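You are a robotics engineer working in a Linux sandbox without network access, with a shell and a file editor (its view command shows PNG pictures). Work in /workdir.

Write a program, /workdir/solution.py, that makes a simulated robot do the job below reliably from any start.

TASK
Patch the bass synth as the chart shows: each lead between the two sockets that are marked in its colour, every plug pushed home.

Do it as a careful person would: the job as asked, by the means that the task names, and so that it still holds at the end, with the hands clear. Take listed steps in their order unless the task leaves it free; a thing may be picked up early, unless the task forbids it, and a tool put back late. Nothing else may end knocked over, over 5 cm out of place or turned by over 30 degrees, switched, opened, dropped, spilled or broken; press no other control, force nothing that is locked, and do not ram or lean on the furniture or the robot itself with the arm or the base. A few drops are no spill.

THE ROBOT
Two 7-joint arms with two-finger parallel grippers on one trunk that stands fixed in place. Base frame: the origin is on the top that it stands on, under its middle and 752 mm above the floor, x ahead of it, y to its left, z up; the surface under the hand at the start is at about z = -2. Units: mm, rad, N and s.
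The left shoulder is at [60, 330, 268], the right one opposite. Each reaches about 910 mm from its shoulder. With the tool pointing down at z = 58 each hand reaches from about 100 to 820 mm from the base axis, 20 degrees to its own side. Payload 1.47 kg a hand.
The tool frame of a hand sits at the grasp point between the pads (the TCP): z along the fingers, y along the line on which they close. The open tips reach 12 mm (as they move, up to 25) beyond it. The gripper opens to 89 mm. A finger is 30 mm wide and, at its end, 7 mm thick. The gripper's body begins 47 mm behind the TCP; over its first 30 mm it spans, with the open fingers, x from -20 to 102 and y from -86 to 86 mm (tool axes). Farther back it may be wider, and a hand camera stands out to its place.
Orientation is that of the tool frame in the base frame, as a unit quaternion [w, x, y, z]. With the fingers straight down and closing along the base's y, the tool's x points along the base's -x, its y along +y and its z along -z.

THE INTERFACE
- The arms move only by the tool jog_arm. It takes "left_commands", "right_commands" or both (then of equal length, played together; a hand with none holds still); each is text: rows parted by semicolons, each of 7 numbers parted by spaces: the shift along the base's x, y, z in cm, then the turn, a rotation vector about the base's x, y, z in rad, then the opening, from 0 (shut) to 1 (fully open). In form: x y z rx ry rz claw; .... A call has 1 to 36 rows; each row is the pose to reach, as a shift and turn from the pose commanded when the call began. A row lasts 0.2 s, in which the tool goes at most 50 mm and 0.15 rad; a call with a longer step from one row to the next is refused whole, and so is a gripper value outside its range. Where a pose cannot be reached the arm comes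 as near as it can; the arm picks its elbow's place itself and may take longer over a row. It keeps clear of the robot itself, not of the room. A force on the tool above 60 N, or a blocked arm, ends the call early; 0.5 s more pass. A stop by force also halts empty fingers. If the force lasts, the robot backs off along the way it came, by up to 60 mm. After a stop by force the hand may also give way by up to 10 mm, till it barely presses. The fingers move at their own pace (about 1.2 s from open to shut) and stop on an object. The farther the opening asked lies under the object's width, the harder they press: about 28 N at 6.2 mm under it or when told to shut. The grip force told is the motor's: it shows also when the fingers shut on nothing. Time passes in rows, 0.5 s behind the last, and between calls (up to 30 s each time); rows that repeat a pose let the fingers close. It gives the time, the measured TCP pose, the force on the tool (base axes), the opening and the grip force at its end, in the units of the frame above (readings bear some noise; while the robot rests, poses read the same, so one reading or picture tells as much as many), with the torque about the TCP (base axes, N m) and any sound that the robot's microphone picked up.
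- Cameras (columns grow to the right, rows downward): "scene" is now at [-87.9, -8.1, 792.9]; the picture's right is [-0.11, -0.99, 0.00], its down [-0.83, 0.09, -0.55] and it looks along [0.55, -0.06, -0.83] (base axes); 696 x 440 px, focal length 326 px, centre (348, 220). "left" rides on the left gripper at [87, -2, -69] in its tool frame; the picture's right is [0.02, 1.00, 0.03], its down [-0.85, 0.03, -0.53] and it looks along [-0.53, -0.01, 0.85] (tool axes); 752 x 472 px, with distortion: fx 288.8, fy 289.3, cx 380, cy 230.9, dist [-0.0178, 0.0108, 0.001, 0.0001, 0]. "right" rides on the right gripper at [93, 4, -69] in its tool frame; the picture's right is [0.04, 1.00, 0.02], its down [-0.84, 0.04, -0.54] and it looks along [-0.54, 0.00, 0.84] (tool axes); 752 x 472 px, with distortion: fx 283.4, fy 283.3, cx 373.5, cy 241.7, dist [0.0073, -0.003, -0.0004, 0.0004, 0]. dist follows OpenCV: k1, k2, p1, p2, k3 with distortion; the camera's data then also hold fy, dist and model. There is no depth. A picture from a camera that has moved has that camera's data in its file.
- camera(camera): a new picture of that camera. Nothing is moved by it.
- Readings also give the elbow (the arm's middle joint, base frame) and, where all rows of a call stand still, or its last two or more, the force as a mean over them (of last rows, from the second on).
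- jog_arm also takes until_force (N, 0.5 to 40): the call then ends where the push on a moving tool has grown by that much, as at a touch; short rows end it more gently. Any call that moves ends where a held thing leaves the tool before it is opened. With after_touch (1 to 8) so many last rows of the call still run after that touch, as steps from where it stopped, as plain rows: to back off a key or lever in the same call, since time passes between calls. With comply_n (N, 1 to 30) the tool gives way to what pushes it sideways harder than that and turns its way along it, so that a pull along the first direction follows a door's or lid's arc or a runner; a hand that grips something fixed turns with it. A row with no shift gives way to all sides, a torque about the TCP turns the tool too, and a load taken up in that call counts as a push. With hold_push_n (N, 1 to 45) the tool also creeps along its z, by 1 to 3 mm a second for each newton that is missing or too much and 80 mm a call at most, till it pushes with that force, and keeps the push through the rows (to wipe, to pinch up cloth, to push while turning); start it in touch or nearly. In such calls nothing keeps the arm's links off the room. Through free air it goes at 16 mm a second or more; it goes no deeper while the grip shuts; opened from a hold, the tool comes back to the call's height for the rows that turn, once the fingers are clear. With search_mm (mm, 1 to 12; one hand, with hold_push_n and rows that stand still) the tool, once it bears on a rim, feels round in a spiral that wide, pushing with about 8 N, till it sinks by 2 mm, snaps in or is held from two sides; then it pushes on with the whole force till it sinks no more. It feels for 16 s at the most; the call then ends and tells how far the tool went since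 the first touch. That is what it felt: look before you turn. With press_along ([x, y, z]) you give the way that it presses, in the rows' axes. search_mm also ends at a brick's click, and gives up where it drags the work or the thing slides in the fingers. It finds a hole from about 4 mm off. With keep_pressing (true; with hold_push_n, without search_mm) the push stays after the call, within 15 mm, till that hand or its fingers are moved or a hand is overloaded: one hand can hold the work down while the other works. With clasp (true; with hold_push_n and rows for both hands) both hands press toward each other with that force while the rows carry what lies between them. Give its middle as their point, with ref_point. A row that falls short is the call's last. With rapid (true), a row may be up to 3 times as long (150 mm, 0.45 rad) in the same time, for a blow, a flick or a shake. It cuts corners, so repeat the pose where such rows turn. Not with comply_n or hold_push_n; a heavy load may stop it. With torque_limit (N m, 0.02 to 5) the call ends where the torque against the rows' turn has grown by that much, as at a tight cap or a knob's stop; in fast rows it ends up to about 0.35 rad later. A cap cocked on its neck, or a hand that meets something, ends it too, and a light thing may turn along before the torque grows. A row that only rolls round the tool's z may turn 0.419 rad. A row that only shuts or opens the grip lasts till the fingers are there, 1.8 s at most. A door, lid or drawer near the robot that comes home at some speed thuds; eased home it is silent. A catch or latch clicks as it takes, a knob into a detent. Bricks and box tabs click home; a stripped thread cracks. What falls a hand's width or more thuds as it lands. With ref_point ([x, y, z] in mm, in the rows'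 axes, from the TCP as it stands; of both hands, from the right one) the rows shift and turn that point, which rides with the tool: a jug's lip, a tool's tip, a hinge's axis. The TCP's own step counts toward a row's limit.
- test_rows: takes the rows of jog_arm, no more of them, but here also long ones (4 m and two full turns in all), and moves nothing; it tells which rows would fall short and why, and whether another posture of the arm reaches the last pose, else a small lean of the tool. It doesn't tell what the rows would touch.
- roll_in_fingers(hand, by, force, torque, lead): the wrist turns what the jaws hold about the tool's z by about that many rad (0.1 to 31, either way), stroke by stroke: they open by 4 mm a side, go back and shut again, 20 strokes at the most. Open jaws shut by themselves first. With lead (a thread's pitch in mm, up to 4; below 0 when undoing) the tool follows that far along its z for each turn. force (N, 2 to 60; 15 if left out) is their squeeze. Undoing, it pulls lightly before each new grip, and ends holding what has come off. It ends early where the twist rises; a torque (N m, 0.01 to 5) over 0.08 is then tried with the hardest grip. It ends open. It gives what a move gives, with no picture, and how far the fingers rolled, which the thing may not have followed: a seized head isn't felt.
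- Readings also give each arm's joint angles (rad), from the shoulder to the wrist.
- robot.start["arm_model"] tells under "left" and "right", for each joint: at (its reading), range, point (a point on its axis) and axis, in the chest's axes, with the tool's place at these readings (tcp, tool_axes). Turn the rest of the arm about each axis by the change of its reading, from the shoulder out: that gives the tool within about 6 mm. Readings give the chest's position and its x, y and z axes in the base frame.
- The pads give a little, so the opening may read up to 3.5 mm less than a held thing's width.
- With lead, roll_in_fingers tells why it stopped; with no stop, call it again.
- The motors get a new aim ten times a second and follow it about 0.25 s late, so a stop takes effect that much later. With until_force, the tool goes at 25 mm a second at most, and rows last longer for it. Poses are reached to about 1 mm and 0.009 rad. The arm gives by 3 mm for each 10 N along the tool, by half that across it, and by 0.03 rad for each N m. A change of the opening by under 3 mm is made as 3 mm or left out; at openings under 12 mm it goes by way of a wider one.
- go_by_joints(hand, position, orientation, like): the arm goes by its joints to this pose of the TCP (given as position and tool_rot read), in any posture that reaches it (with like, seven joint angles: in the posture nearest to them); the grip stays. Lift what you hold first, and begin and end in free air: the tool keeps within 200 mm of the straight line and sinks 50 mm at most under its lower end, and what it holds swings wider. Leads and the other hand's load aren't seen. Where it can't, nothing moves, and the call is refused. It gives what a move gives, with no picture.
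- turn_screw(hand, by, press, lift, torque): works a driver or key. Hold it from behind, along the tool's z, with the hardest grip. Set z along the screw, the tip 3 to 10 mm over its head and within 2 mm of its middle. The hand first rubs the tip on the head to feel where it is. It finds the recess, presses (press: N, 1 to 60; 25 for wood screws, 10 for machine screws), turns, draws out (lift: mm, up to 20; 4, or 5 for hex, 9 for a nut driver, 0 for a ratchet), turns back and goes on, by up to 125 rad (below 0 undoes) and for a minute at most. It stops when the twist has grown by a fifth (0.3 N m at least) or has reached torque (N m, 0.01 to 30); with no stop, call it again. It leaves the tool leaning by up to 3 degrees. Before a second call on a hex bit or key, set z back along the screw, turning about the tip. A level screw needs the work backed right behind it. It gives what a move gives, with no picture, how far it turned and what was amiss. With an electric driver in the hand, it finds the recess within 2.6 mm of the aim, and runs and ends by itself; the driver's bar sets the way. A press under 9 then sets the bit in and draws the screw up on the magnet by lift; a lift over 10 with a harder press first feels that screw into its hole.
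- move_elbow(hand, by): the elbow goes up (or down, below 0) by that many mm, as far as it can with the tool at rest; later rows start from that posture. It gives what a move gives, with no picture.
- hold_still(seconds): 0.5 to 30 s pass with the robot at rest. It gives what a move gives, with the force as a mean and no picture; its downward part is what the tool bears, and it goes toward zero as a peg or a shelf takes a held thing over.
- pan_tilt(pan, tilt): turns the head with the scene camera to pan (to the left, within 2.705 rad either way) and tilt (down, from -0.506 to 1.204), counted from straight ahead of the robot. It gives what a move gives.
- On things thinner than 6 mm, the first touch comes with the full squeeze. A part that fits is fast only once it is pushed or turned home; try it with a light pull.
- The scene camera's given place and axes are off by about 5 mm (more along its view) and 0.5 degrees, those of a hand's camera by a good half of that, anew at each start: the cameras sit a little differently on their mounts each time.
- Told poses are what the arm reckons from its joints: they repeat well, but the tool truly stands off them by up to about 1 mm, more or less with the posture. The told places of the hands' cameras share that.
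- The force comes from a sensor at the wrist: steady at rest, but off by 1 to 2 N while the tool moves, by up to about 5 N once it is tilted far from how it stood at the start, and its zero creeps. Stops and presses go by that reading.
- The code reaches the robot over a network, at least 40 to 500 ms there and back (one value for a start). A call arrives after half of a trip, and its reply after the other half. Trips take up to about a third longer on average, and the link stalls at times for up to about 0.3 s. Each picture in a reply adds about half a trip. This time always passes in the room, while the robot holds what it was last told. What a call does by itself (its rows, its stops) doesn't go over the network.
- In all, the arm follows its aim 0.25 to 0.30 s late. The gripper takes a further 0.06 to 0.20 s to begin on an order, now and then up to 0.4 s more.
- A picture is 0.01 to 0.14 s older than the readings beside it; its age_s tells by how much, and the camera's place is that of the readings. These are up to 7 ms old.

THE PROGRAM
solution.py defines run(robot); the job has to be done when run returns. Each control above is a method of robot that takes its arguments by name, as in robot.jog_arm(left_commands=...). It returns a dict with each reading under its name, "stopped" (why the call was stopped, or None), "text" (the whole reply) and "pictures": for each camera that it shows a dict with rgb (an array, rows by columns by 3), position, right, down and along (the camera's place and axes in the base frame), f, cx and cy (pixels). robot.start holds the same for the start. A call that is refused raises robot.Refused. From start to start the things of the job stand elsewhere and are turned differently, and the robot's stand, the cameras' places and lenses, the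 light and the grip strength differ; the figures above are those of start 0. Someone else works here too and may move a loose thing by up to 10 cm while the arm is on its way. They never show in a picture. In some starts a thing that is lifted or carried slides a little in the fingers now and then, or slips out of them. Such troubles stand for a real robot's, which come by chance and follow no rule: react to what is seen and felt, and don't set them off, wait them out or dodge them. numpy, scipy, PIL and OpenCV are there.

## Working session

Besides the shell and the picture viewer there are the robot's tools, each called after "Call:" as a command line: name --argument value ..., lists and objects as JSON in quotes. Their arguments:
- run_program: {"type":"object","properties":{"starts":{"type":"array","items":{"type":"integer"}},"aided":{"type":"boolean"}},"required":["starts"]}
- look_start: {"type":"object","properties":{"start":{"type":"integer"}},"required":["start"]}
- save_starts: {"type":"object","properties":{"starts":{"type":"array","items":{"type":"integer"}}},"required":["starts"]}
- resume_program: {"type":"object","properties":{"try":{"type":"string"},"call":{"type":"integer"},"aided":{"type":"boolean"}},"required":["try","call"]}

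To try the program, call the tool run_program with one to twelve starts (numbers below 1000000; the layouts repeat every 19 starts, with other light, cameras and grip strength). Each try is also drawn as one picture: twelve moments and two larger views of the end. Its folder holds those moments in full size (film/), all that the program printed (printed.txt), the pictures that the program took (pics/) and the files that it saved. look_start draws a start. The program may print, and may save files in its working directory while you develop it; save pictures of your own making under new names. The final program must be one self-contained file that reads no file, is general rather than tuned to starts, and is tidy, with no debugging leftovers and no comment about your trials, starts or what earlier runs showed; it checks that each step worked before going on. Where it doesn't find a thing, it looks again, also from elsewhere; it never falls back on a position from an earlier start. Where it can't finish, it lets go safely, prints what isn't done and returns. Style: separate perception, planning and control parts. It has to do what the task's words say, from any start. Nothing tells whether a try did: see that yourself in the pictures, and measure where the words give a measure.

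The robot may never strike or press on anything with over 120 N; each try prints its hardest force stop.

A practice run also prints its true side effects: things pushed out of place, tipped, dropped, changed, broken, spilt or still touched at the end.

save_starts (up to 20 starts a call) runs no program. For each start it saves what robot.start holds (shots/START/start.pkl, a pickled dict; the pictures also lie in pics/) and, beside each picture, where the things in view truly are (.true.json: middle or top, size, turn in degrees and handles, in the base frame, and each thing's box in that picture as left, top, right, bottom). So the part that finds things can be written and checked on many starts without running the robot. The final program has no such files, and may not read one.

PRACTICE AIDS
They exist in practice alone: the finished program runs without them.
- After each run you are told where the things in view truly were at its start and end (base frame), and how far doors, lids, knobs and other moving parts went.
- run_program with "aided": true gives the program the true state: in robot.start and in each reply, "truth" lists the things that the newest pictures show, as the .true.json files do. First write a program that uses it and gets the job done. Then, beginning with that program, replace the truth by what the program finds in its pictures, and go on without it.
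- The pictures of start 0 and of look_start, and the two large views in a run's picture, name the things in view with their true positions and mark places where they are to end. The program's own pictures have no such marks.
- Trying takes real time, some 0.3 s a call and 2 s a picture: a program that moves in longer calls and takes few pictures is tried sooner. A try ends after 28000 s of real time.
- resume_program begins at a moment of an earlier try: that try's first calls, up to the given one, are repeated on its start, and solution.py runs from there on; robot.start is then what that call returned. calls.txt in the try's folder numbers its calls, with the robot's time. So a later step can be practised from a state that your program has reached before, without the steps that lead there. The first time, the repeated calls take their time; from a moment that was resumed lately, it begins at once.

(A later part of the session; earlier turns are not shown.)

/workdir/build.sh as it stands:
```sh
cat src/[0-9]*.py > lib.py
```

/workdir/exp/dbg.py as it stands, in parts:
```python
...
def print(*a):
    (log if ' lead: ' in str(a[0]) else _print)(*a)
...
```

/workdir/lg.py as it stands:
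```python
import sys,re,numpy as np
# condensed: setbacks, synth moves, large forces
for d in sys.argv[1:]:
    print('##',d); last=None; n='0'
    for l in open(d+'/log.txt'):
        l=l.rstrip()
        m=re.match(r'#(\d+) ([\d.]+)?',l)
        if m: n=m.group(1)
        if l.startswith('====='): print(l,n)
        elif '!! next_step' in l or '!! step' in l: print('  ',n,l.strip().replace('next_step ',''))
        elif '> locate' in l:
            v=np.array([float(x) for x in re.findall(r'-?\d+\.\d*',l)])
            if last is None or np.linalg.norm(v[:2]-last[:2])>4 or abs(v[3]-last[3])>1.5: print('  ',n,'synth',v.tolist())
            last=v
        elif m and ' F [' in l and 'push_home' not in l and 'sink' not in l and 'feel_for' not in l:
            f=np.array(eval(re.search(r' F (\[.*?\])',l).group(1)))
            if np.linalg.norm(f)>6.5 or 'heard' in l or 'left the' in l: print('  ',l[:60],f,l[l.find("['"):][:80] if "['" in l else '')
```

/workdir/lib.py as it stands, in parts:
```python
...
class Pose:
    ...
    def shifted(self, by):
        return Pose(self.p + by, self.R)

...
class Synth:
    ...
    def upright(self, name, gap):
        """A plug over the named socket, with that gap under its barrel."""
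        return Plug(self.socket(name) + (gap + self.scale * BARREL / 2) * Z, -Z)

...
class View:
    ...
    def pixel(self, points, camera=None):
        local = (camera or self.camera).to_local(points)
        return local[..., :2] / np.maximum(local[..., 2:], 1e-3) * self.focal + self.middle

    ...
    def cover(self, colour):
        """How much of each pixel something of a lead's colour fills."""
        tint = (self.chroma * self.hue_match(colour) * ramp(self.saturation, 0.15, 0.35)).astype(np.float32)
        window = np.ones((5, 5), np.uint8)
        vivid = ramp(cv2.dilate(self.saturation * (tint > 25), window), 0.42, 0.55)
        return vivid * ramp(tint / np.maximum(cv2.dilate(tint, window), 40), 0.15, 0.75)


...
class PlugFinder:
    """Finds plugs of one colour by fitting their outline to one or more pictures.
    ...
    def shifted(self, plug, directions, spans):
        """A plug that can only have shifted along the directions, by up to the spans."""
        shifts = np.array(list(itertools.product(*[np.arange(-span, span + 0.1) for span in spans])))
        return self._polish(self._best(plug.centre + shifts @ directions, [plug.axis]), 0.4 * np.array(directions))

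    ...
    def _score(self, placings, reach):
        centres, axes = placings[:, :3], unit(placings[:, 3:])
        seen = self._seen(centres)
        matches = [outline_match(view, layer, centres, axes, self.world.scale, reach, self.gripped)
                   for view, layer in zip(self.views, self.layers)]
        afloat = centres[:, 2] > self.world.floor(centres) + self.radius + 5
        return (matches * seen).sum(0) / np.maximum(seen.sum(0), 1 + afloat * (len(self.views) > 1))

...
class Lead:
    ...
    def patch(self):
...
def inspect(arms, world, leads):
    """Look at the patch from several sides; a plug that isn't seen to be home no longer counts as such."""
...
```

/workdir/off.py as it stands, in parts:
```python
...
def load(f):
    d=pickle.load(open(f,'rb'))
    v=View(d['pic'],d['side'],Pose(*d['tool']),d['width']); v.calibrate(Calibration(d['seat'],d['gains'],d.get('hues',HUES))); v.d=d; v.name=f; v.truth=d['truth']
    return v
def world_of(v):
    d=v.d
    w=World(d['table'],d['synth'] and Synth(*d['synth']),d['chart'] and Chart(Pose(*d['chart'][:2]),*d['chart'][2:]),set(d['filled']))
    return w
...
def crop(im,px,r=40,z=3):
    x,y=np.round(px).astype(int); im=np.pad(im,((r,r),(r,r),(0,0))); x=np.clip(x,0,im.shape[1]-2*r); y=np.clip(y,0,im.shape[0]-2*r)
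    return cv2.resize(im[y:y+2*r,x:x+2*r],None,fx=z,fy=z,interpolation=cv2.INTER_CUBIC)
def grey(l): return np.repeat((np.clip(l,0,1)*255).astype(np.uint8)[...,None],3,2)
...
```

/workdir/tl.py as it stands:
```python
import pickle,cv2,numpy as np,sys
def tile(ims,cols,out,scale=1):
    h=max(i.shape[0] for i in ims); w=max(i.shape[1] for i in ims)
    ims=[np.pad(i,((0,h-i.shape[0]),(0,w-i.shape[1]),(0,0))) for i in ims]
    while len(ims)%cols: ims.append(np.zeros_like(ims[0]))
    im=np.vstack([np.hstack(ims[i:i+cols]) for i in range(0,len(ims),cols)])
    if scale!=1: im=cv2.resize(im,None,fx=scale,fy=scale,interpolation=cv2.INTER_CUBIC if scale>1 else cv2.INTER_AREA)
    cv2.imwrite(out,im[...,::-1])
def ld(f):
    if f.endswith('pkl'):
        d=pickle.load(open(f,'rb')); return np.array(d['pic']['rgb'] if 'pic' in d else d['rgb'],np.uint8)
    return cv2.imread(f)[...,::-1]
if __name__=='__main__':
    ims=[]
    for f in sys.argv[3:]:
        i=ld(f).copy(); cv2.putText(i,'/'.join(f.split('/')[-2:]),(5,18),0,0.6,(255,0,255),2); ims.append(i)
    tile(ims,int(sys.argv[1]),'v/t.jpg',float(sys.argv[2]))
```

Call:
run_program --starts '[381,386,387,388,389,391,392,393,396,398]'

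```text
start 381: the program ran to its end; ended at 1658 s after 801 calls; force stops 0; side effects: none; picture: runs/018_start381/film.png
truly, at the start (base frame, mm): red patch lead middle [496.0, -439.0, -6.0]; red jack plug middle [377.0, -389.0, -2.0], turned -124.0 degrees; red jack plug middle [400.0, -356.0, -2.0], turned -125.0 degrees; yellow patch lead middle [512.0, -193.0, -6.0]; yellow jack plug middle [386.0, -225.0, -2.0], turned -88.0 degrees; yellow jack plug middle [385.0, -184.0, -2.0], turned -89.0 degrees; green patch lead middle [523.0, -294.0, -6.0]; green jack plug middle [395.0, -302.0, -2.0], turned -98.0 degrees; green jack plug middle [400.0, -261.0, -2.0], turned -100.0 degrees; blue patch lead middle [355.0, 409.0, -6.0]; blue jack plug middle [385.0, 284.0, -2.0], turned 2.0 degrees; blue jack plug middle [344.0, 282.0, -2.0], turned 0.0 degrees; orange patch lead middle [436.0, 420.0, -6.0]; orange jack plug middle [461.0, 293.0, -2.0], turned 0.0 degrees; orange jack plug middle [420.0, 293.0, -2.0], turned -2.0 degrees; purple patch lead middle [559.0, 393.0, -6.0]
truly, at the end (base frame, mm): red patch lead middle [542.0, -18.0, 158.0]; red jack plug middle [478.0, -78.0, 57.0], turned 34.0 degrees; red jack plug middle [498.0, 39.0, 57.0], turned -55.0 degrees; yellow patch lead middle [576.0, -77.0, 166.0]; yellow jack plug middle [548.0, -10.0, 57.0], turned -67.0 degrees; yellow jack plug middle [535.0, -87.0, 57.0], turned 67.0 degrees; green patch lead middle [574.0, 18.0, 159.0]; green jack plug middle [492.0, 0.0, 57.0], turned 32.0 degrees; green jack plug middle [561.0, 68.0, 57.0], turned -55.0 degrees; blue patch lead middle [560.0, 131.0, 181.0]; blue jack plug middle [512.0, 117.0, 57.0], turned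 -56.0 degrees; blue jack plug middle [575.0, 146.0, 57.0], turned -89.0 degrees; orange patch lead middle [522.0, 150.0, 97.0]; orange jack plug middle [568.0, 107.0, 57.0], turned -88.0 degrees; orange jack plug middle [505.0, 78.0, 57.0], turned -49.0 degrees; purple patch lead middle [540.0, 13.0, 107.0]
All leads are patched.
real 3368 s, cpu 32 s, 248 MB

start 386: the program ran to its end; ended at 1655 s after 757 calls; force stops 0; side effects: none; picture: runs/018_start386/film.png
truly, at the start (base frame, mm): red patch lead middle [469.0, -263.0, -2.0]; red jack plug middle [357.0, -331.0, 1.0], turned -70.0 degrees; red jack plug middle [343.0, -292.0, 1.0], turned -71.0 degrees; yellow patch lead middle [529.0, -124.0, -3.0]; yellow jack plug middle [403.0, -156.0, 1.0], turned -87.0 degrees; yellow jack plug middle [400.0, -114.0, 1.0], turned -89.0 degrees; green patch lead middle [519.0, -184.0, -2.0]; green jack plug middle [398.0, -233.0, 1.0], turned -80.0 degrees; green jack plug middle [391.0, -192.0, 1.0], turned -80.0 degrees; blue patch lead middle [270.0, 518.0, -3.0]; blue jack plug middle [331.0, 403.0, 1.0], turned 17.0 degrees; blue jack plug middle [292.0, 391.0, 1.0], turned 15.0 degrees; orange patch lead middle [378.0, 492.0, -3.0]; orange jack plug middle [415.0, 366.0, 1.0], turned 5.0 degrees; orange jack plug middle [373.0, 363.0, 1.0], turned 3.0 degrees; purple patch lead middle [510.0, 491.0, -3.0]
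truly, at the end (base frame, mm): red patch lead middle [420.0, 45.0, 98.0]; red jack plug middle [446.0, 113.0, 63.0], turned -27.0 degrees; red jack plug middle [490.0, -4.0, 63.0], turned 28.0 degrees; yellow patch lead middle [567.0, 45.0, 178.0]; yellow jack plug middle [517.0, 95.0, 63.0], turned -37.0 degrees; yellow jack plug middle [546.0, 17.0, 63.0], turned 61.0 degrees; green patch lead middle [533.0, 123.0, 159.0]; green jack plug middle [461.0, 74.0, 63.0], turned 45.0 degrees; green jack plug middle [488.0, 173.0, 63.0], turned -55.0 degrees; blue patch lead middle [437.0, 241.0, 187.0]; blue jack plug middle [459.0, 250.0, 63.0], turned -89.0 degrees; blue jack plug middle [417.0, 190.0, 63.0], turned -22.0 degrees; orange patch lead middle [411.0, 224.0, 106.0]; orange jack plug middle [474.0, 211.0, 63.0], turned -75.0 degrees; orange jack plug middle [432.0, 152.0, 63.0], turned -21.0 degrees; purple patch lead middle [498.0, 104.0, 121.0]
All leads are patched.
real 3316 s, cpu 36 s, 248 MB

start 387: the program ran to its end; ended at 1757 s after 807 calls; force stops 0; side effects: none; picture: runs/018_start387/film.png
truly, at the start (base frame, mm): red patch lead middle [447.0, -612.0, 3.0]; red jack plug middle [324.0, -568.0, 7.0], turned -121.0 degrees; red jack plug middle [345.0, -533.0, 7.0], turned -123.0 degrees; yellow patch lead middle [459.0, -415.0, 3.0]; yellow jack plug middle [337.0, -371.0, 7.0], turned -123.0 degrees; yellow jack plug middle [357.0, -335.0, 7.0], turned -123.0 degrees; green patch lead middle [524.0, -461.0, 5.0]; green jack plug middle [406.0, -472.0, 7.0], turned -99.0 degrees; green jack plug middle [389.0, -455.0, 7.0], turned -87.0 degrees; blue patch lead middle [395.0, 244.0, 3.0]; blue jack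 plug middle [410.0, 115.0, 7.0], turned -5.0 degrees; blue jack plug middle [368.0, 118.0, 7.0], turned -7.0 degrees; orange patch lead middle [463.0, 239.0, 3.0]; orange jack plug middle [477.0, 109.0, 7.0], turned -5.0 degrees; orange jack plug middle [437.0, 112.0, 7.0], turned -6.0 degrees; purple patch lead middle [561.0, 257.0, 3.0]
truly, at the end (base frame, mm): red patch lead middle [471.0, -171.0, 105.0]; red jack plug middle [519.0, -129.0, 69.0], turned -50.0 degrees; red jack plug middle [510.0, -252.0, 69.0], turned -1.0 degrees; yellow patch lead middle [631.0, -209.0, 168.0]; yellow jack plug middle [569.0, -257.0, 69.0], turned 27.0 degrees; yellow jack plug middle [575.0, -174.0, 69.0], turned -32.0 degrees; green patch lead middle [555.0, -180.0, 164.0]; green jack plug middle [581.0, -92.0, 69.0], turned -83.0 degrees; green jack plug middle [515.0, -170.0, 69.0], turned 9.0 degrees; blue patch lead middle [570.0, -23.0, 195.0]; blue jack plug middle [524.0, -46.0, 69.0], turned -48.0 degrees; blue jack plug middle [587.0, -10.0, 69.0], turned -92.0 degrees; orange patch lead middle [569.0, -66.0, 195.0]; orange jack plug middle [521.0, -88.0, 69.0], turned -49.0 degrees; orange jack plug middle [584.0, -51.0, 69.0], turned -84.0 degrees; purple patch lead middle [561.0, -156.0, 120.0]
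All leads are patched.
real 3467 s, cpu 34 s, 245 MB

start 388: the program ran to its end; ended at 1573 s after 786 calls; force stops 0; side effects: none; picture: runs/018_start388/film.png
truly, at the start (base frame, mm): red patch lead middle [549.0, -287.0, 3.0]; red jack plug middle [420.0, -290.0, 6.0], turned -101.0 degrees; red jack plug middle [428.0, -249.0, 6.0], turned -102.0 degrees; yellow patch lead middle [575.0, -89.0, 3.0]; yellow jack plug middle [447.0, -98.0, 6.0], turned -98.0 degrees; yellow jack plug middle [453.0, -58.0, 6.0], turned -99.0 degrees; green patch lead middle [543.0, -166.0, 3.0]; green jack plug middle [416.0, -186.0, 6.0], turned -93.0 degrees; green jack plug middle [419.0, -144.0, 6.0], turned -95.0 degrees; blue patch lead middle [368.0, 547.0, 2.0]; blue jack plug middle [373.0, 419.0, 6.0], turned -9.0 degrees; blue jack plug middle [332.0, 425.0, 6.0], turned -11.0 degrees; orange patch lead middle [417.0, 537.0, 5.0]; orange jack plug middle [452.0, 414.0, 6.0], turned 4.0 degrees; orange jack plug middle [412.0, 411.0, 6.0], turned 4.0 degrees; purple patch lead middle [622.0, 493.0, 3.0]
truly, at the end (base frame, mm): red patch lead middle [504.0, 103.0, 167.0]; red jack plug middle [446.0, 38.0, 64.0], turned 36.0 degrees; red jack plug middle [462.0, 152.0, 64.0], turned -35.0 degrees; yellow patch lead middle [536.0, 43.0, 177.0]; yellow jack plug middle [512.0, 106.0, 64.0], turned -51.0 degrees; yellow jack plug middle [501.0, 30.0, 64.0], turned 60.0 degrees; green patch lead middle [554.0, 137.0, 133.0]; green jack plug middle [457.0, 114.0, 64.0], turned 26.0 degrees; green jack plug middle [523.0, 182.0, 64.0], turned -15.0 degrees; blue patch lead middle [504.0, 270.0, 183.0]; blue jack plug middle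 [534.0, 258.0, 64.0], turned -91.0 degrees; blue jack plug middle [473.0, 228.0, 64.0], turned -49.0 degrees; orange patch lead middle [474.0, 244.0, 106.0]; orange jack plug middle [528.0, 220.0, 64.0], turned -101.0 degrees; orange jack plug middle [468.0, 190.0, 64.0], turned -26.0 degrees; purple patch lead middle [503.0, 128.0, 105.0]
Not patched: blue.
real 3313 s, cpu 34 s, 247 MB

start 389: the program ran to its end; ended at 1833 s after 819 calls; force stops 0; side effects: none; picture: runs/018_start389/film.png
truly, at the start (base frame, mm): red patch lead middle [425.0, -356.0, 0.0]; red jack plug middle [313.0, -419.0, 3.0], turned -69.0 degrees; red jack plug middle [298.0, -382.0, 3.0], turned -69.0 degrees; yellow patch lead middle [506.0, -272.0, 1.0]; yellow jack plug middle [381.0, -236.0, 3.0], turned -121.0 degrees; yellow jack plug middle [402.0, -200.0, 3.0], turned -122.0 degrees; green patch lead middle [520.0, -319.0, 1.0]; green jack plug middle [392.0, -328.0, 3.0], turned -98.0 degrees; green jack plug middle [396.0, -290.0, 3.0], turned -96.0 degrees; blue patch lead middle [350.0, 341.0, 0.0]; blue jack plug middle [401.0, 223.0, 3.0], turned 12.0 degrees; blue jack plug middle [360.0, 214.0, 3.0], turned 9.0 degrees; orange patch lead middle [471.0, 388.0, 0.0]; orange jack plug middle [484.0, 260.0, 3.0], turned -6.0 degrees; orange jack plug middle [444.0, 264.0, 3.0], turned -7.0 degrees; purple patch lead middle [553.0, 380.0, 0.0]
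truly, at the end (base frame, mm): red patch lead middle [461.0, -54.0, 96.0]; red jack plug middle [522.0, -12.0, 63.0], turned -76.0 degrees; red jack plug middle [503.0, -129.0, 63.0], turned 27.0 degrees; yellow patch lead middle [615.0, -124.0, 161.0]; yellow jack plug middle [572.0, -60.0, 63.0], turned -59.0 degrees; yellow jack plug middle [560.0, -138.0, 63.0], turned 74.0 degrees; green patch lead middle [585.0, -68.0, 147.0]; green jack plug middle [515.0, -51.0, 63.0], turned -33.0 degrees; green jack plug middle [584.0, 18.0, 63.0], turned -62.0 degrees; blue patch lead middle [584.0, 81.0, 186.0]; blue jack plug middle [534.0, 66.0, 63.0], turned -54.0 degrees; blue jack plug middle [597.0, 96.0, 63.0], turned -90.0 degrees; orange patch lead middle [577.0, 42.0, 187.0]; orange jack plug middle [528.0, 27.0, 63.0], turned -54.0 degrees; orange jack plug middle [591.0, 57.0, 63.0], turned -88.0 degrees; purple patch lead middle [561.0, -40.0, 110.0]
All leads are patched.
real 3607 s, cpu 37 s, 256 MB

start 391: the program ran to its end; ended at 1699 s after 792 calls; force stops 0; side effects: none; picture: runs/018_start391/film.png
truly, at the start (base frame, mm): red patch lead middle [543.0, -577.0, -5.0]; red jack plug middle [416.0, -574.0, -1.0], turned -103.0 degrees; red jack plug middle [425.0, -534.0, -1.0], turned -104.0 degrees; yellow patch lead middle [513.0, -379.0, -5.0]; yellow jack plug middle [387.0, -393.0, -1.0], turned -96.0 degrees; yellow jack plug middle [391.0, -352.0, -1.0], turned -97.0 degrees; green patch lead middle [487.0, -447.0, -4.0]; green jack plug middle [361.0, -467.0, -1.0], turned -93.0 degrees; green jack plug middle [363.0, -425.0, -1.0], turned -94.0 degrees; blue patch lead middle [362.0, 190.0, -5.0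]; blue jack plug middle [384.0, 64.0, -1.0], turned -2.0 degrees; blue jack plug middle [343.0, 66.0, -1.0], turned -3.0 degrees; orange patch lead middle [445.0, 240.0, -4.0]; orange jack plug middle [460.0, 114.0, -1.0], turned -3.0 degrees; orange jack plug middle [419.0, 116.0, -1.0], turned -5.0 degrees; purple patch lead middle [509.0, 214.0, -4.0]
truly, at the end (base frame, mm): red patch lead middle [456.0, -246.0, 162.0]; red jack plug middle [447.0, -162.0, 55.0], turned -55.0 degrees; red jack plug middle [427.0, -273.0, 55.0], turned 20.0 degrees; yellow patch lead middle [509.0, -297.0, 139.0]; yellow jack plug middle [494.0, -208.0, 55.0], turned -59.0 degrees; yellow jack plug middle [481.0, -283.0, 55.0], turned 14.0 degrees; green patch lead middle [471.0, -210.0, 156.0]; green jack plug middle [507.0, -134.0, 55.0], turned -88.0 degrees; green jack plug middle [440.0, -199.0, 55.0], turned 14.0 degrees; blue patch lead middle [505.0, -68.0, 178.0]; blue jack plug middle [460.0, -88.0, 55.0], turned -53.0 degrees; blue jack plug middle [520.0, -60.0, 55.0], turned -100.0 degrees; orange patch lead middle [538.0, -109.0, 91.0]; orange jack plug middle [513.0, -97.0, 55.0], turned -101.0 degrees; orange jack plug middle [453.0, -125.0, 55.0], turned -61.0 degrees; purple patch lead middle [487.0, -240.0, 174.0]
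All leads are patched.
real 3628 s, cpu 38 s, 248 MB

start 392: the program ran to its end; ended at 1623 s after 771 calls; force stops 0; side effects: none; picture: runs/018_start392/film.png
truly, at the start (base frame, mm): red patch lead middle [442.0, -427.0, -5.0]; red jack plug middle [317.0, -386.0, -1.0], turned -119.0 degrees; red jack plug middle [336.0, -350.0, -1.0], turned -120.0 degrees; yellow patch lead middle [545.0, -225.0, -5.0]; yellow jack plug middle [414.0, -236.0, -1.0], turned -96.0 degrees; yellow jack plug middle [418.0, -196.0, -1.0], turned -98.0 degrees; green patch lead middle [505.0, -289.0, -4.0]; green jack plug middle [375.0, -308.0, -1.0], turned -93.0 degrees; green jack plug middle [377.0, -267.0, -1.0], turned -94.0 degrees; blue patch lead middle [359.0, 388.0, -5.0]; blue jack plug middle [395.0, 261.0, -1.0], turned 5.0 degrees; blue jack plug middle [354.0, 258.0, -1.0], turned 4.0 degrees; orange patch lead middle [456.0, 412.0, -5.0]; orange jack plug middle [475.0, 281.0, -1.0], turned -3.0 degrees; orange jack plug middle [434.0, 283.0, -1.0], turned -4.0 degrees; purple patch lead middle [634.0, 411.0, -5.0]
truly, at the end (base frame, mm): red patch lead middle [576.0, -56.0, 170.0]; red jack plug middle [518.0, -120.0, 63.0], turned 31.0 degrees; red jack plug middle [532.0, 8.0, 63.0], turned -52.0 degrees; yellow patch lead middle [612.0, -110.0, 179.0]; yellow jack plug middle [589.0, -41.0, 63.0], turned -62.0 degrees; yellow jack plug middle [579.0, -127.0, 63.0], turned 46.0 degrees; green patch lead middle [617.0, -22.0, 157.0]; green jack plug middle [527.0, -35.0, 63.0], turned 36.0 degrees; green jack plug middle [598.0, 44.0, 63.0], turned -82.0 degrees; blue patch lead middle [592.0, 112.0, 190.0];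 blue jack plug middle [541.0, 93.0, 63.0], turned -50.0 degrees; blue jack plug middle [608.0, 129.0, 63.0], turned -87.0 degrees; orange patch lead middle [587.0, 70.0, 190.0]; orange jack plug middle [536.0, 51.0, 63.0], turned -51.0 degrees; orange jack plug middle [603.0, 86.0, 63.0], turned -86.0 degrees; purple patch lead middle [573.0, -24.0, 121.0]
All leads are patched.
real 3141 s, cpu 32 s, 248 MB

start 393: the program ran to its end; ended at 1504 s after 771 calls; force stops 0; side effects: none; picture: runs/018_start393/film.png
truly, at the start (base frame, mm): red patch lead middle [534.0, -420.0, 3.0]; red jack plug middle [424.0, -484.0, 6.0], turned -72.0 degrees; red jack plug middle [411.0, -445.0, 6.0], turned -73.0 degrees; yellow patch lead middle [625.0, -307.0, 4.0]; yellow jack plug middle [499.0, -310.0, 6.0], turned -107.0 degrees; yellow jack plug middle [507.0, -249.0, 6.0], turned -114.0 degrees; green patch lead middle [530.0, -316.0, 4.0]; green jack plug middle [404.0, -333.0, 6.0], turned -92.0 degrees; green jack plug middle [406.0, -293.0, 6.0], turned -93.0 degrees; blue patch lead middle [347.0, 316.0, 3.0]; blue jack plug middle [387.0, 195.0, 6.0], turned 6.0 degrees; blue jack plug middle [346.0, 191.0, 6.0], turned 5.0 degrees; orange patch lead middle [415.0, 324.0, 3.0]; orange jack plug middle [455.0, 203.0, 6.0], turned 6.0 degrees; orange jack plug middle [414.0, 198.0, 6.0], turned 5.0 degrees; purple patch lead middle [490.0, 336.0, 4.0]
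truly, at the end (base frame, mm): red patch lead middle [563.0, -76.0, 172.0]; red jack plug middle [513.0, -10.0, 63.0], turned -30.0 degrees; red jack plug middle [553.0, -115.0, 62.0], turned 34.0 degrees; yellow patch lead middle [624.0, -33.0, 172.0]; yellow jack plug middle [603.0, -95.0, 62.0], turned 49.0 degrees; yellow jack plug middle [577.0, -26.0, 62.0], turned -23.0 degrees; green patch lead middle [588.0, -9.0, 167.0]; green jack plug middle [527.0, -45.0, 62.0], turned 30.0 degrees; green jack plug middle [550.0, 44.0, 62.0], turned -22.0 degrees; blue patch lead middle [518.0, 95.0, 186.0]; blue jack plug middle [487.0, 59.0, 62.0], turned -46.0 degrees; blue jack plug middle [524.0, 113.0, 62.0], turned -75.0 degrees; orange patch lead middle [536.0, 61.0, 184.0]; orange jack plug middle [500.0, 24.0, 62.0], turned -24.0 degrees; orange jack plug middle [537.0, 78.0, 62.0], turned -59.0 degrees; purple patch lead middle [564.0, -10.0, 110.0]
All leads are patched.
real 3033 s, cpu 31 s, 249 MB

start 396: the program ran to its end; ended at 4 s after 2 calls; force stops 0; side effects: none; picture: runs/018_start396/film.png
truly, at the start (base frame, mm): red patch lead middle [420.0, -548.0, -6.0]; red jack plug middle [294.0, -571.0, -3.0], turned -91.0 degrees; red jack plug middle [295.0, -529.0, -3.0], turned -93.0 degrees; yellow patch lead middle [467.0, -369.0, -6.0]; yellow jack plug middle [343.0, -400.0, -3.0], turned -88.0 degrees; yellow jack plug middle [341.0, -358.0, -3.0], turned -90.0 degrees; green patch lead middle [439.0, -452.0, -6.0]; green jack plug middle [315.0, -485.0, -3.0], turned -87.0 degrees; green jack plug middle [313.0, -444.0, -3.0], turned -89.0 degrees; blue patch lead middle [377.0, 262.0, -6.0]; blue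 jack plug middle [402.0, 137.0, -3.0], turned 0.0 degrees; blue jack plug middle [361.0, 137.0, -3.0], turned -2.0 degrees; orange patch lead middle [479.0, 218.0, -7.0]; orange jack plug middle [477.0, 90.0, -3.0], turned -13.0 degrees; orange jack plug middle [436.0, 99.0, -3.0], turned -14.0 degrees; purple patch lead middle [548.0, 255.0, -4.0]
truly, at the end (base frame, mm): red patch lead middle [420.0, -548.0, -6.0]; red jack plug middle [294.0, -571.0, -3.0], turned -91.0 degrees; red jack plug middle [295.0, -529.0, -3.0], turned -93.0 degrees; yellow patch lead middle [467.0, -369.0, -6.0]; yellow jack plug middle [343.0, -400.0, -3.0], turned -88.0 degrees; yellow jack plug middle [341.0, -358.0, -3.0], turned -90.0 degrees; green patch lead middle [439.0, -452.0, -6.0]; green jack plug middle [315.0, -485.0, -3.0], turned -87.0 degrees; green jack plug middle [313.0, -444.0, -3.0], turned -89.0 degrees; blue patch lead middle [377.0, 262.0, -6.0]; blue jack plug middle [402.0, 137.0, -3.0], turned 0.0 degrees; blue jack plug middle [361.0, 137.0, -3.0], turned -2.0 degrees; orange patch lead middle [479.0, 218.0, -7.0]; orange jack plug middle [477.0, 90.0, -3.0], turned -13.0 degrees; orange jack plug middle [436.0, 99.0, -3.0], turned -14.0 degrees; purple patch lead middle [548.0, 255.0, -4.0]
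Nothing is patched: the chart could not be read.
real 4 s, cpu 1 s, 170 MB

start 398: the program ran to its end; ended at 1626 s after 736 calls; force stops 0; side effects: none; picture: runs/018_start398/film.png
truly, at the start (base frame, mm): red patch lead middle [491.0, -263.0, 0.0]; red jack plug middle [386.0, -340.0, 2.0], turned -64.0 degrees; red jack plug middle [368.0, -305.0, 2.0], turned -64.0 degrees; yellow patch lead middle [522.0, -152.0, -2.0]; yellow jack plug middle [395.0, -182.0, 2.0], turned -88.0 degrees; yellow jack plug middle [394.0, -142.0, 2.0], turned -89.0 degrees; green patch lead middle [514.0, -221.0, 0.0]; green jack plug middle [387.0, -252.0, 2.0], turned -89.0 degrees; green jack plug middle [386.0, -211.0, 2.0], turned -90.0 degrees; blue patch lead middle [310.0, 501.0, -2.0]; blue jack plug middle [363.0, 382.0, 2.0], turned 12.0 degrees; blue jack plug middle [323.0, 373.0, 2.0], turned 11.0 degrees; orange patch lead middle [415.0, 472.0, -2.0]; orange jack plug middle [445.0, 345.0, 2.0], turned 2.0 degrees; orange jack plug middle [404.0, 343.0, 2.0], turned 1.0 degrees; purple patch lead middle [572.0, 475.0, -2.0]
truly, at the end (base frame, mm): red patch lead middle [454.0, 34.0, 100.0]; red jack plug middle [489.0, 84.0, 64.0], turned -20.0 degrees; red jack plug middle [506.0, -39.0, 64.0], turned 15.0 degrees; yellow patch lead middle [592.0, -9.0, 179.0]; yellow jack plug middle [554.0, 50.0, 64.0], turned -48.0 degrees; yellow jack plug middle [565.0, -32.0, 64.0], turned 50.0 degrees; green patch lead middle [577.0, 76.0, 159.0]; green jack plug middle [495.0, 43.0, 64.0], turned 33.0 degrees; green jack plug middle [543.0, 133.0, 64.0], turned -75.0 degrees; blue patch lead middle [528.0, 194.0, 188.0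]; blue jack plug middle [478.0, 166.0, 64.0], turned -38.0 degrees; blue jack plug middle [532.0, 215.0, 64.0], turned -88.0 degrees; orange patch lead middle [534.0, 154.0, 188.0]; orange jack plug middle [484.0, 125.0, 64.0], turned -38.0 degrees; orange jack plug middle [538.0, 174.0, 64.0], turned -83.0 degrees; purple patch lead middle [538.0, 66.0, 118.0]
All leads are patched.
real 3227 s, cpu 34 s, 248 MB
```

```bash
cd /workdir && cp -r src src_old5; python3 lg.py runs/018_* | cut -c1-220 | tr '\n' '|' | sed 's/|## /\n## /g; s/===== //g'; echo; cat runs/018_start396/log.txt | cut -c1-220; grep -c "swing<glide" runs/018_*/log.txt; grep -h -E "leant|REFUSED|hardest|out of reach" runs/018_*/log.txt | cut -c1-300 | head
```

```text
## runs/018_start381|yellow 28|   33 synth [527.4, 33.7, 52.7, -9.8, 0.96]|purple 168|green 280|orange 392|blue 520|red 665
## runs/018_start386|yellow 29|   33 synth [475.3, 123.9, 58.5, 20.5, 0.94]|purple 130|green 250|orange 383|blue 501|red 624
## runs/018_start387|yellow 29|   35 synth [548.7, -131.4, 63.6, -4.1, 0.95]|purple 158|green 277|   296 !! the fingers did not close on the plug alone|orange 413|blue 538|red 660
## runs/018_start388|yellow 28|   33 synth [491.0, 147.4, 59.5, -8.1, 0.97]|purple 168|green 277|orange 386|blue 498|red 619|yellow 749|purple 749|green 749|orange 749|blue 749|red 749|yellow 766|purple 766|green 766|orange 766|blue 766|red 766
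## runs/018_start389|yellow 31|   37 synth [549.9, -17.5, 57.2, -8.9, 0.95]|purple 159|green 265|orange 390|blue 518|red 655
## runs/018_start391|yellow 29|   35 synth [472.8, -167.1, 50.0, -10.0, 0.95]|purple 167|green 274|orange 388|blue 504|red 623
## runs/018_start392|yellow 29|   33 synth [564.9, 4.2, 59.0, -7.0, 0.87]|purple 147|green 254|orange 382|blue 503|red 624
## runs/018_start393|yellow 29|   35 synth [540.0, -0.8, 57.8, 20.7, 0.97]|purple 138|green 247|orange 376|blue 502|red 629
## runs/018_start396
## runs/018_start398|yellow 29|   33 synth [520.1, 88.1, 58.9, 7.5, 0.97]|purple 142|green 278|orange 380|blue 489|red 610|
#1 2.1 l swing<travel<park [319.5, 280.2, 340.2] F [0.0, 0.0, -0.2] w 88.8 q [ 0.2 -0.7 -0.   2.3 -0.   1.5 -1.9] dq 0.01  
   > travel = Course(cost -0.9 None q [ 0.2 -0.7  0.   2.3  0.   1.5 -1.9] z [ 0.  0. -1.])
   !! travel the right arm found no way
   !! travel the right arm found no way
   !! travel the right arm found no way
   !! travel the right arm found no way
   !! travel the right arm found no way
#2 4.0 r swing<travel<park [320.3, -279.7, 339.3] F [0.1, -0.5, -0.3] w 88.8 q [ 0.2 -0.7 -0.   2.3 -0.   1.5 -1.9] dq 0.02  
   > travel = Course(cost -0.9 None q [ 0.2 -0.7  0.   2.3  0.   1.5 -1.9] z [ 0.  0. -1.])
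runs/018_start381/log.txt:14
runs/018_start386/log.txt:12
runs/018_start387/log.txt:9
runs/018_start388/log.txt:9
runs/018_start389/log.txt:11
runs/018_start391/log.txt:12
runs/018_start392/log.txt:12
runs/018_start393/log.txt:15
runs/018_start396/log.txt:0
runs/018_start398/log.txt:12
#481 954.1 l press<sink<insert [449.8, 190.8, 105.1] F [-3.9, 0.9, 8.1] w 13.3 M [0.06, -0.06, 0.0]   ['the left upper arm leant on something, up to 5 N']
#19 30.6 r swing<travel<park [319.5, -480.2, 339.7] F [-0.1, -0.4, 0.2] w 88.8 q [-0.5 -0.6  0.   2.3  0.   1.5  1.6] dq 0.01  ['the right upper arm leant on something, up to 5 N']
```

```bash
cd /workdir && grep -l "leant" runs/018_*/log.txt; ls runs/018_start388/film runs/018_start388/pics | head -30; sed -n '/^#53[0-9] /,/^#575 /p' runs/018_start388/log.txt | grep -E "push_home|gap" | cut -c1-170; python3 tl.py 3 0.9 $(for s in 381 386 387 388 389 391 392 393 398; do ls runs/018_start$s/v*inspect.pkl | sed -n 2p; done)
```

```text
runs/018_start388/log.txt
runs/018_start391/log.txt
runs/018_start388/film:
00_0s.png
01_53s.png
02_111s.png
03_164s.png
04_267s.png
05_422s.png
06_654s.png
07_831s.png
08_979s.png
09_1162s.png
10_1386s.png
11_1573s.png

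runs/018_start388/pics:
000_left.json
000_left.png
000_right.json
000_right.png
000_scene.json
000_scene.png
003_left.json
003_left.png
005_left.json
005_left.png
010_left.json
010_left.png
013_left.json
013_left.png
016_left.json
#552 1120.3 r take_hold<push_home [523.1, 258.5, 100.8] F [-0.2, 0.4, 0.3] w 21.3   
   > gap_under  [1 6] = 12.28
#554 1121.9 r grip<take_hold<push_home [523.0, 258.6, 101.1] F [0.1, 0.9, 0.5] w 13.3   
#555 1123.0 r push_home [523.0, 258.6, 101.1] F [0.2, 1.0, 0.7] w 13.3   
#556 1124.2 r grip<let_go<push_home [523.0, 258.6, 101.1] F [0.0, 0.1, 0.2] w 21.3   
#557 1125.0 r take_hold<push_home [523.0, 258.7, 101.2] F [0.0, 0.2, 0.2] w 21.3   
   > gap_under  [1 6] = 12.13
#559 1126.7 r grip<take_hold<push_home [522.9, 258.8, 100.4] F [0.2, 0.2, 0.5] w 13.3   
#560 1127.7 r grip<let_go<push_home [522.9, 258.8, 100.4] F [0.3, 0.2, 0.5] w 21.3   
#561 1129.3 r push_home [522.8, 258.4, 123.2] F [0.3, 0.1, 0.1] w 21.3   
#562 1130.7 r grip<push_home [522.9, 258.5, 123.6] F [0.1, 0.2, 0.4] w 8.0   
#563 1131.8 r press<push_home [523.0, 258.9, 123.3] F [-0.5, -0.3, 3.1] w 8.0   
#564 1132.8 r press<push_home [523.7, 259.3, 122.2] F [-0.1, 0.0, 5.8] w 8.0   
#565 1133.8 r press<push_home [523.9, 259.7, 121.4] F [-0.7, -0.5, 8.7] w 8.0   
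#566 1134.8 r press<push_home [523.9, 259.9, 121.2] F [-2.9, -3.4, 13.1] w 8.0   
#567 1135.8 r press<push_home [522.9, 259.0, 112.2] F [-0.3, 0.3, 5.8] w 7.6   ['heard: snap']
#568 1136.9 r press<push_home [523.0, 259.0, 111.7] F [-1.6, -1.7, 9.5] w 7.6   
#569 1137.9 r press<push_home [522.9, 258.9, 111.7] F [-1.2, -0.9, 12.1] w 7.6   
#570 1138.9 r press<push_home [522.9, 259.0, 111.6] F [-3.0, -3.2, 16.5] w 7.6   
#571 1140.4 r push_home [522.9, 258.9, 111.6] F [0.0, 0.3, 0.7] w 7.6   
#572 1141.6 r grip<let_go<push_home [522.9, 258.8, 111.6] F [0.2, 0.2, 0.3] w 21.7   
```

View /workdir/v/t.jpg

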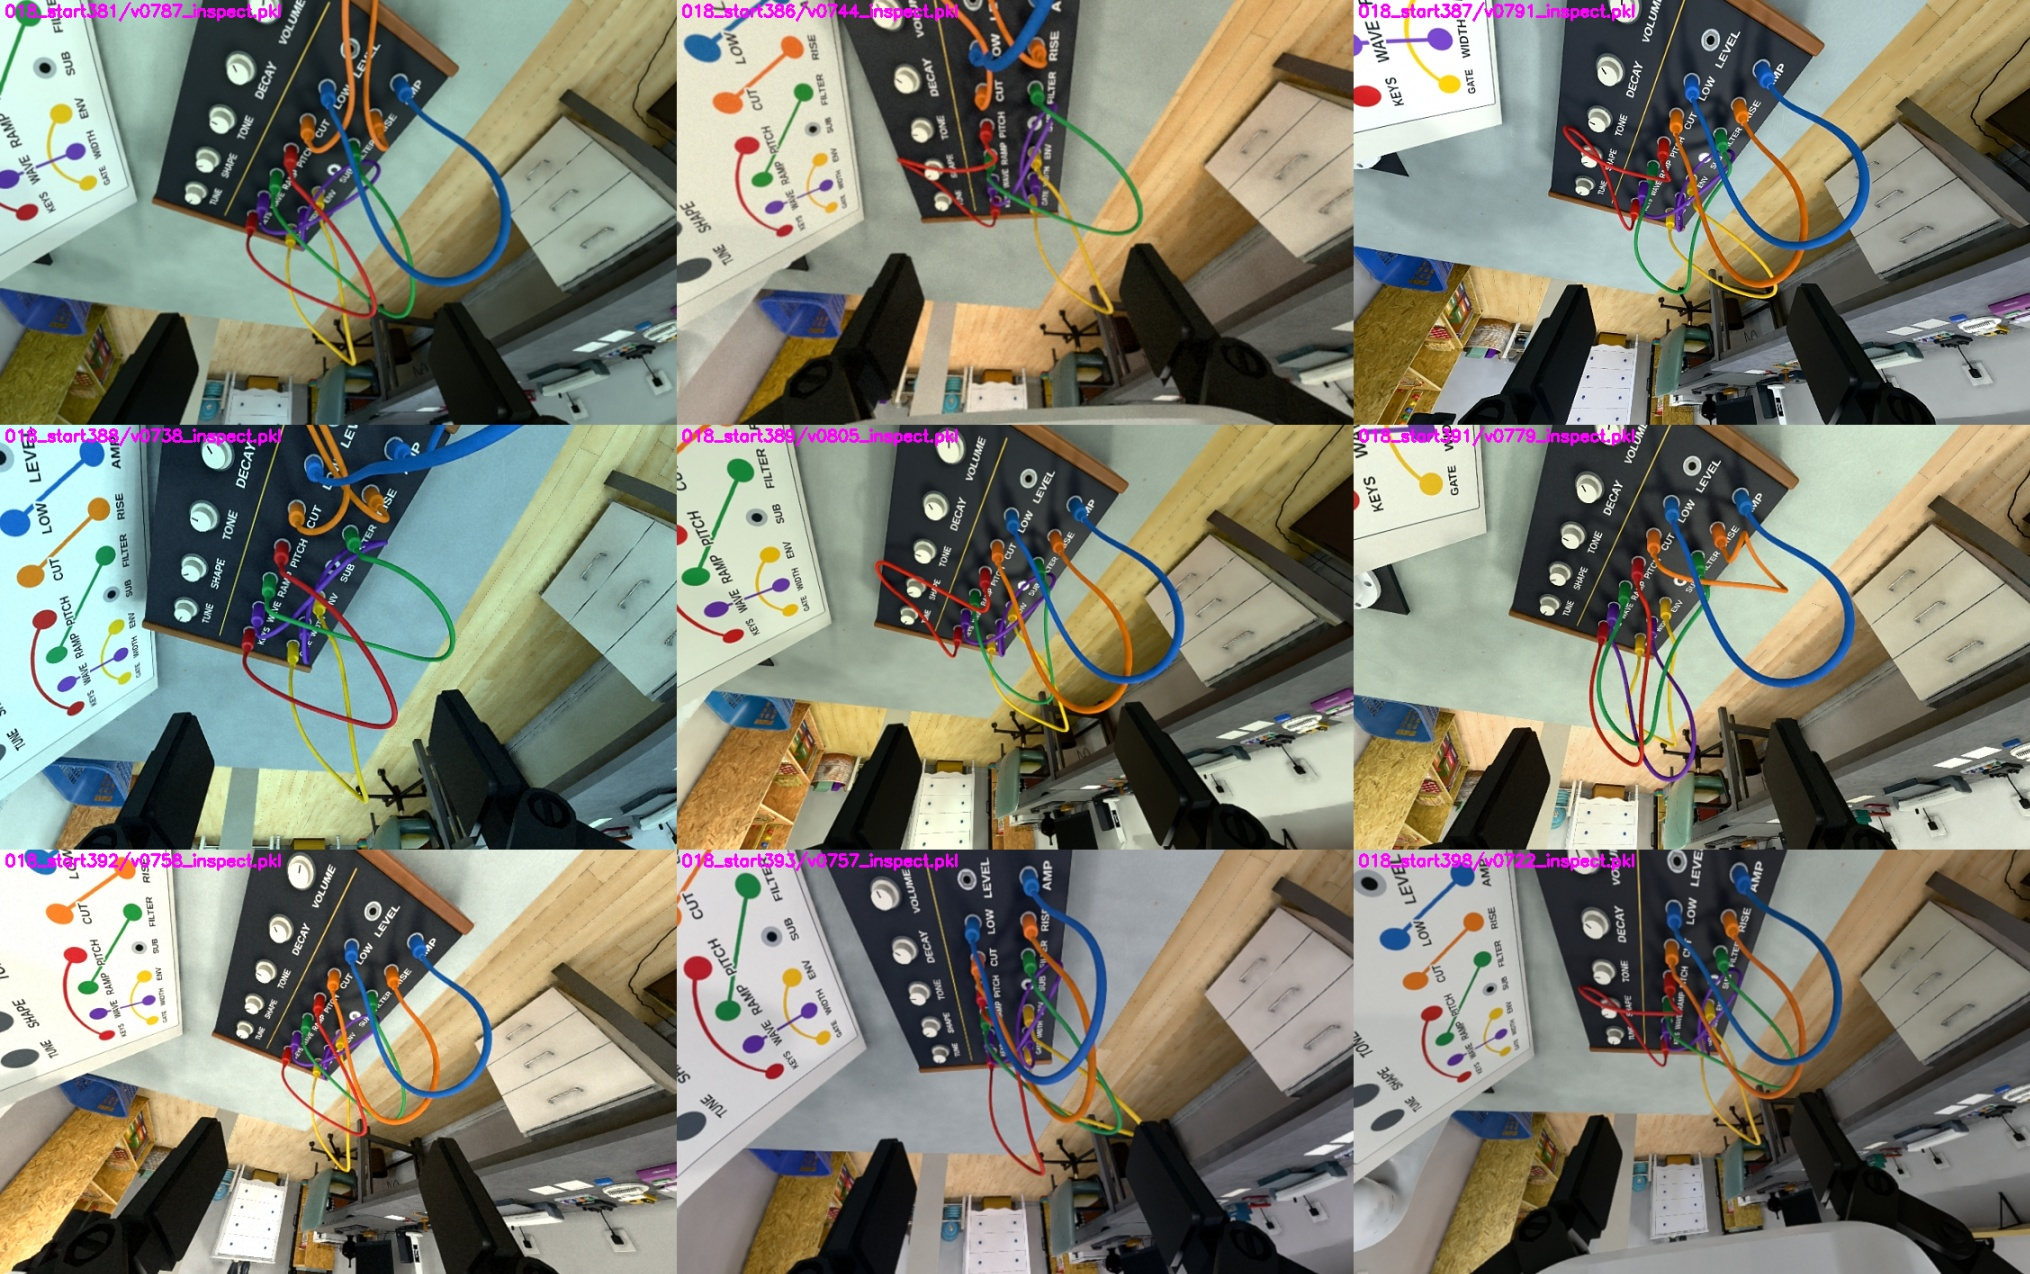

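```bash
cd /workdir && grep -E "gap_under +\[(0 5|1 6)\]" runs/018_start388/log.txt | tail -12 | tr '\n' ' '; grep -A22 "^#73[0-9] .*back_out" runs/018_start388/log.txt | cut -c1-150 | grep -E "pic|!!"; cat > t27.py <<'EOF'
from off import *
d=sys.argv[1]; c=sys.argv[2]; ims=[]
for f in sorted(glob.glob(d+'/v*inspect.pkl'))[:6]:
    v=load(f); w=world_of(v); print(v.side,v.gains.round(2).tolist(),v.hues[c],end=' ')
    row=[]
    for s in w.chart.patch[c]:
        F=PlugFinder([v],c,w); p=F.shifted(w.synth.upright(s,9),[Z,v.camera.R[:,0]],[13,3]); h=w.synth.upright(s,0)
        print(s,'%.1f q%.2f home q%.2f'%(p.centre[2]-h.centre[2],p.quality,F._score(np.r_[h.centre,h.axis][None],1.9)[0]),end=' ')
        row+=[crop(v.rgb,v.pixel(h.centre),35),crop(grey(v.cover(c)),v.pixel(h.centre),35)]
    print(); ims.append(np.vstack(row))
cv2.imwrite('v/t.jpg',np.hstack(ims)[...,::-1])
EOF
python3 t27.py runs/018_start388 blue; python3 - <<'EOF'
import json
for s in ('left','right'): print(json.load(open(f'runs/018_start396/pics/000_{s}.json')))
EOF
```

```text
   > gap_under  [1 6] = inf    > gap_under  [1 6] = inf    > gap_under  [1 6] = 22.22    > gap_under  [1 6] = inf    > gap_under  [1 6] = 11.23    > gap_under  [0 5] = 1.22    > gap_under  [1 6] = inf    > gap_under  [1 6] = inf    > gap_under  [1 6] = inf    > gap_under  [1 6] = 22.88    > gap_under  [1 6] = inf    > gap_under  [1 6] = 11.68    pic v0736_inspect 1471.6
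   pic v0738_inspect 1477.6
   pic v0740_inspect 1479.7
   pic v0745_inspect 1488.8
left [1.2400000095367432, 0.9300000071525574, 0.8999999761581421] 212.18301391601562 (0, 5) 0.7 q0.81 home q0.78 (1, 6) -7.9 q0.37 home q0.18 
left [1.2400000095367432, 0.9300000071525574, 0.8999999761581421] 212.18301391601562 (0, 5) 3.0 q0.40 home q0.39 (1, 6) -0.2 q0.34 home q0.30 
left [1.2400000095367432, 0.9300000071525574, 0.8999999761581421] 212.18301391601562 (0, 5) 19.2 q0.19 home q0.07 (1, 6) -4.2 q0.00 home q0.00 
right [1.0299999713897705, 1.0299999713897705, 0.9399999976158142] 215.5549774169922 (0, 5) 2.9 q0.76 home q0.64 (1, 6) 22.8 q0.56 home q0.45 
right [1.0299999713897705, 1.0299999713897705, 0.9399999976158142] 215.5549774169922 (0, 5) 3.0 q0.42 home q0.34 (1, 6) 12.7 q0.41 home q0.37 
right [1.0299999713897705, 1.0299999713897705, 0.9399999976158142] 215.5549774169922 (0, 5) 18.7 q0.40 home q0.38 (1, 6) 9.9 q0.66 home q0.53 
{'position': [293.3, -42.3, 352.4], 'right': [0.0726, 0.9972, -0.0185], 'down': [0.8313, -0.0503, 0.5536], 'along': [0.551, -0.0556, -0.8327], 'f': 286.6, 'cx': 385.2, 'cy': 225.1, 'fy': 286.6, 'dist': [-0.014, 0.009, 0.0002, 0.0003, 0], 'model': 'radial', 'age_s': 0.032}
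{'position': [169.5, -284.9, 349.4], 'right': [0.0053, 0.9997, -0.023], 'down': [0.8442, 0.0078, 0.5361], 'along': [0.5361, -0.0222, -0.8439], 'f': 259.7, 'cx': 390.7, 'cy': 230.3, 'fy': 259.6, 'dist': [-0.0166, 0.0036, -0.0004, 0.0007, 0], 'model': 'radial', 'age_s': 0.052}
```

View /workdir/v/t.jpg

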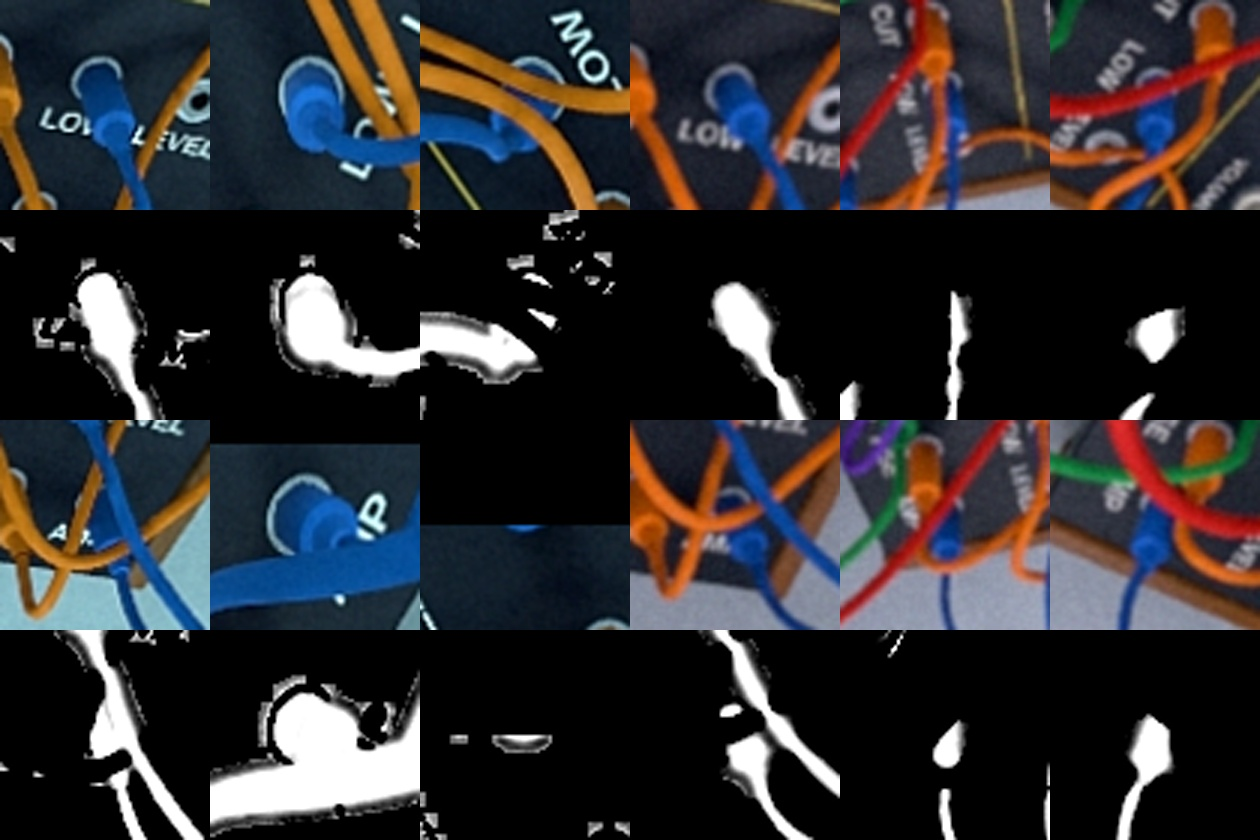

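Call:
save_starts --starts '[396,391]'

```text
shots/396: start.pkl, pics/000_scene.true.json, pics/000_right.true.json, pics/000_left.true.json
shots/391: start.pkl, pics/000_scene.true.json, pics/000_right.true.json, pics/000_left.true.json
```

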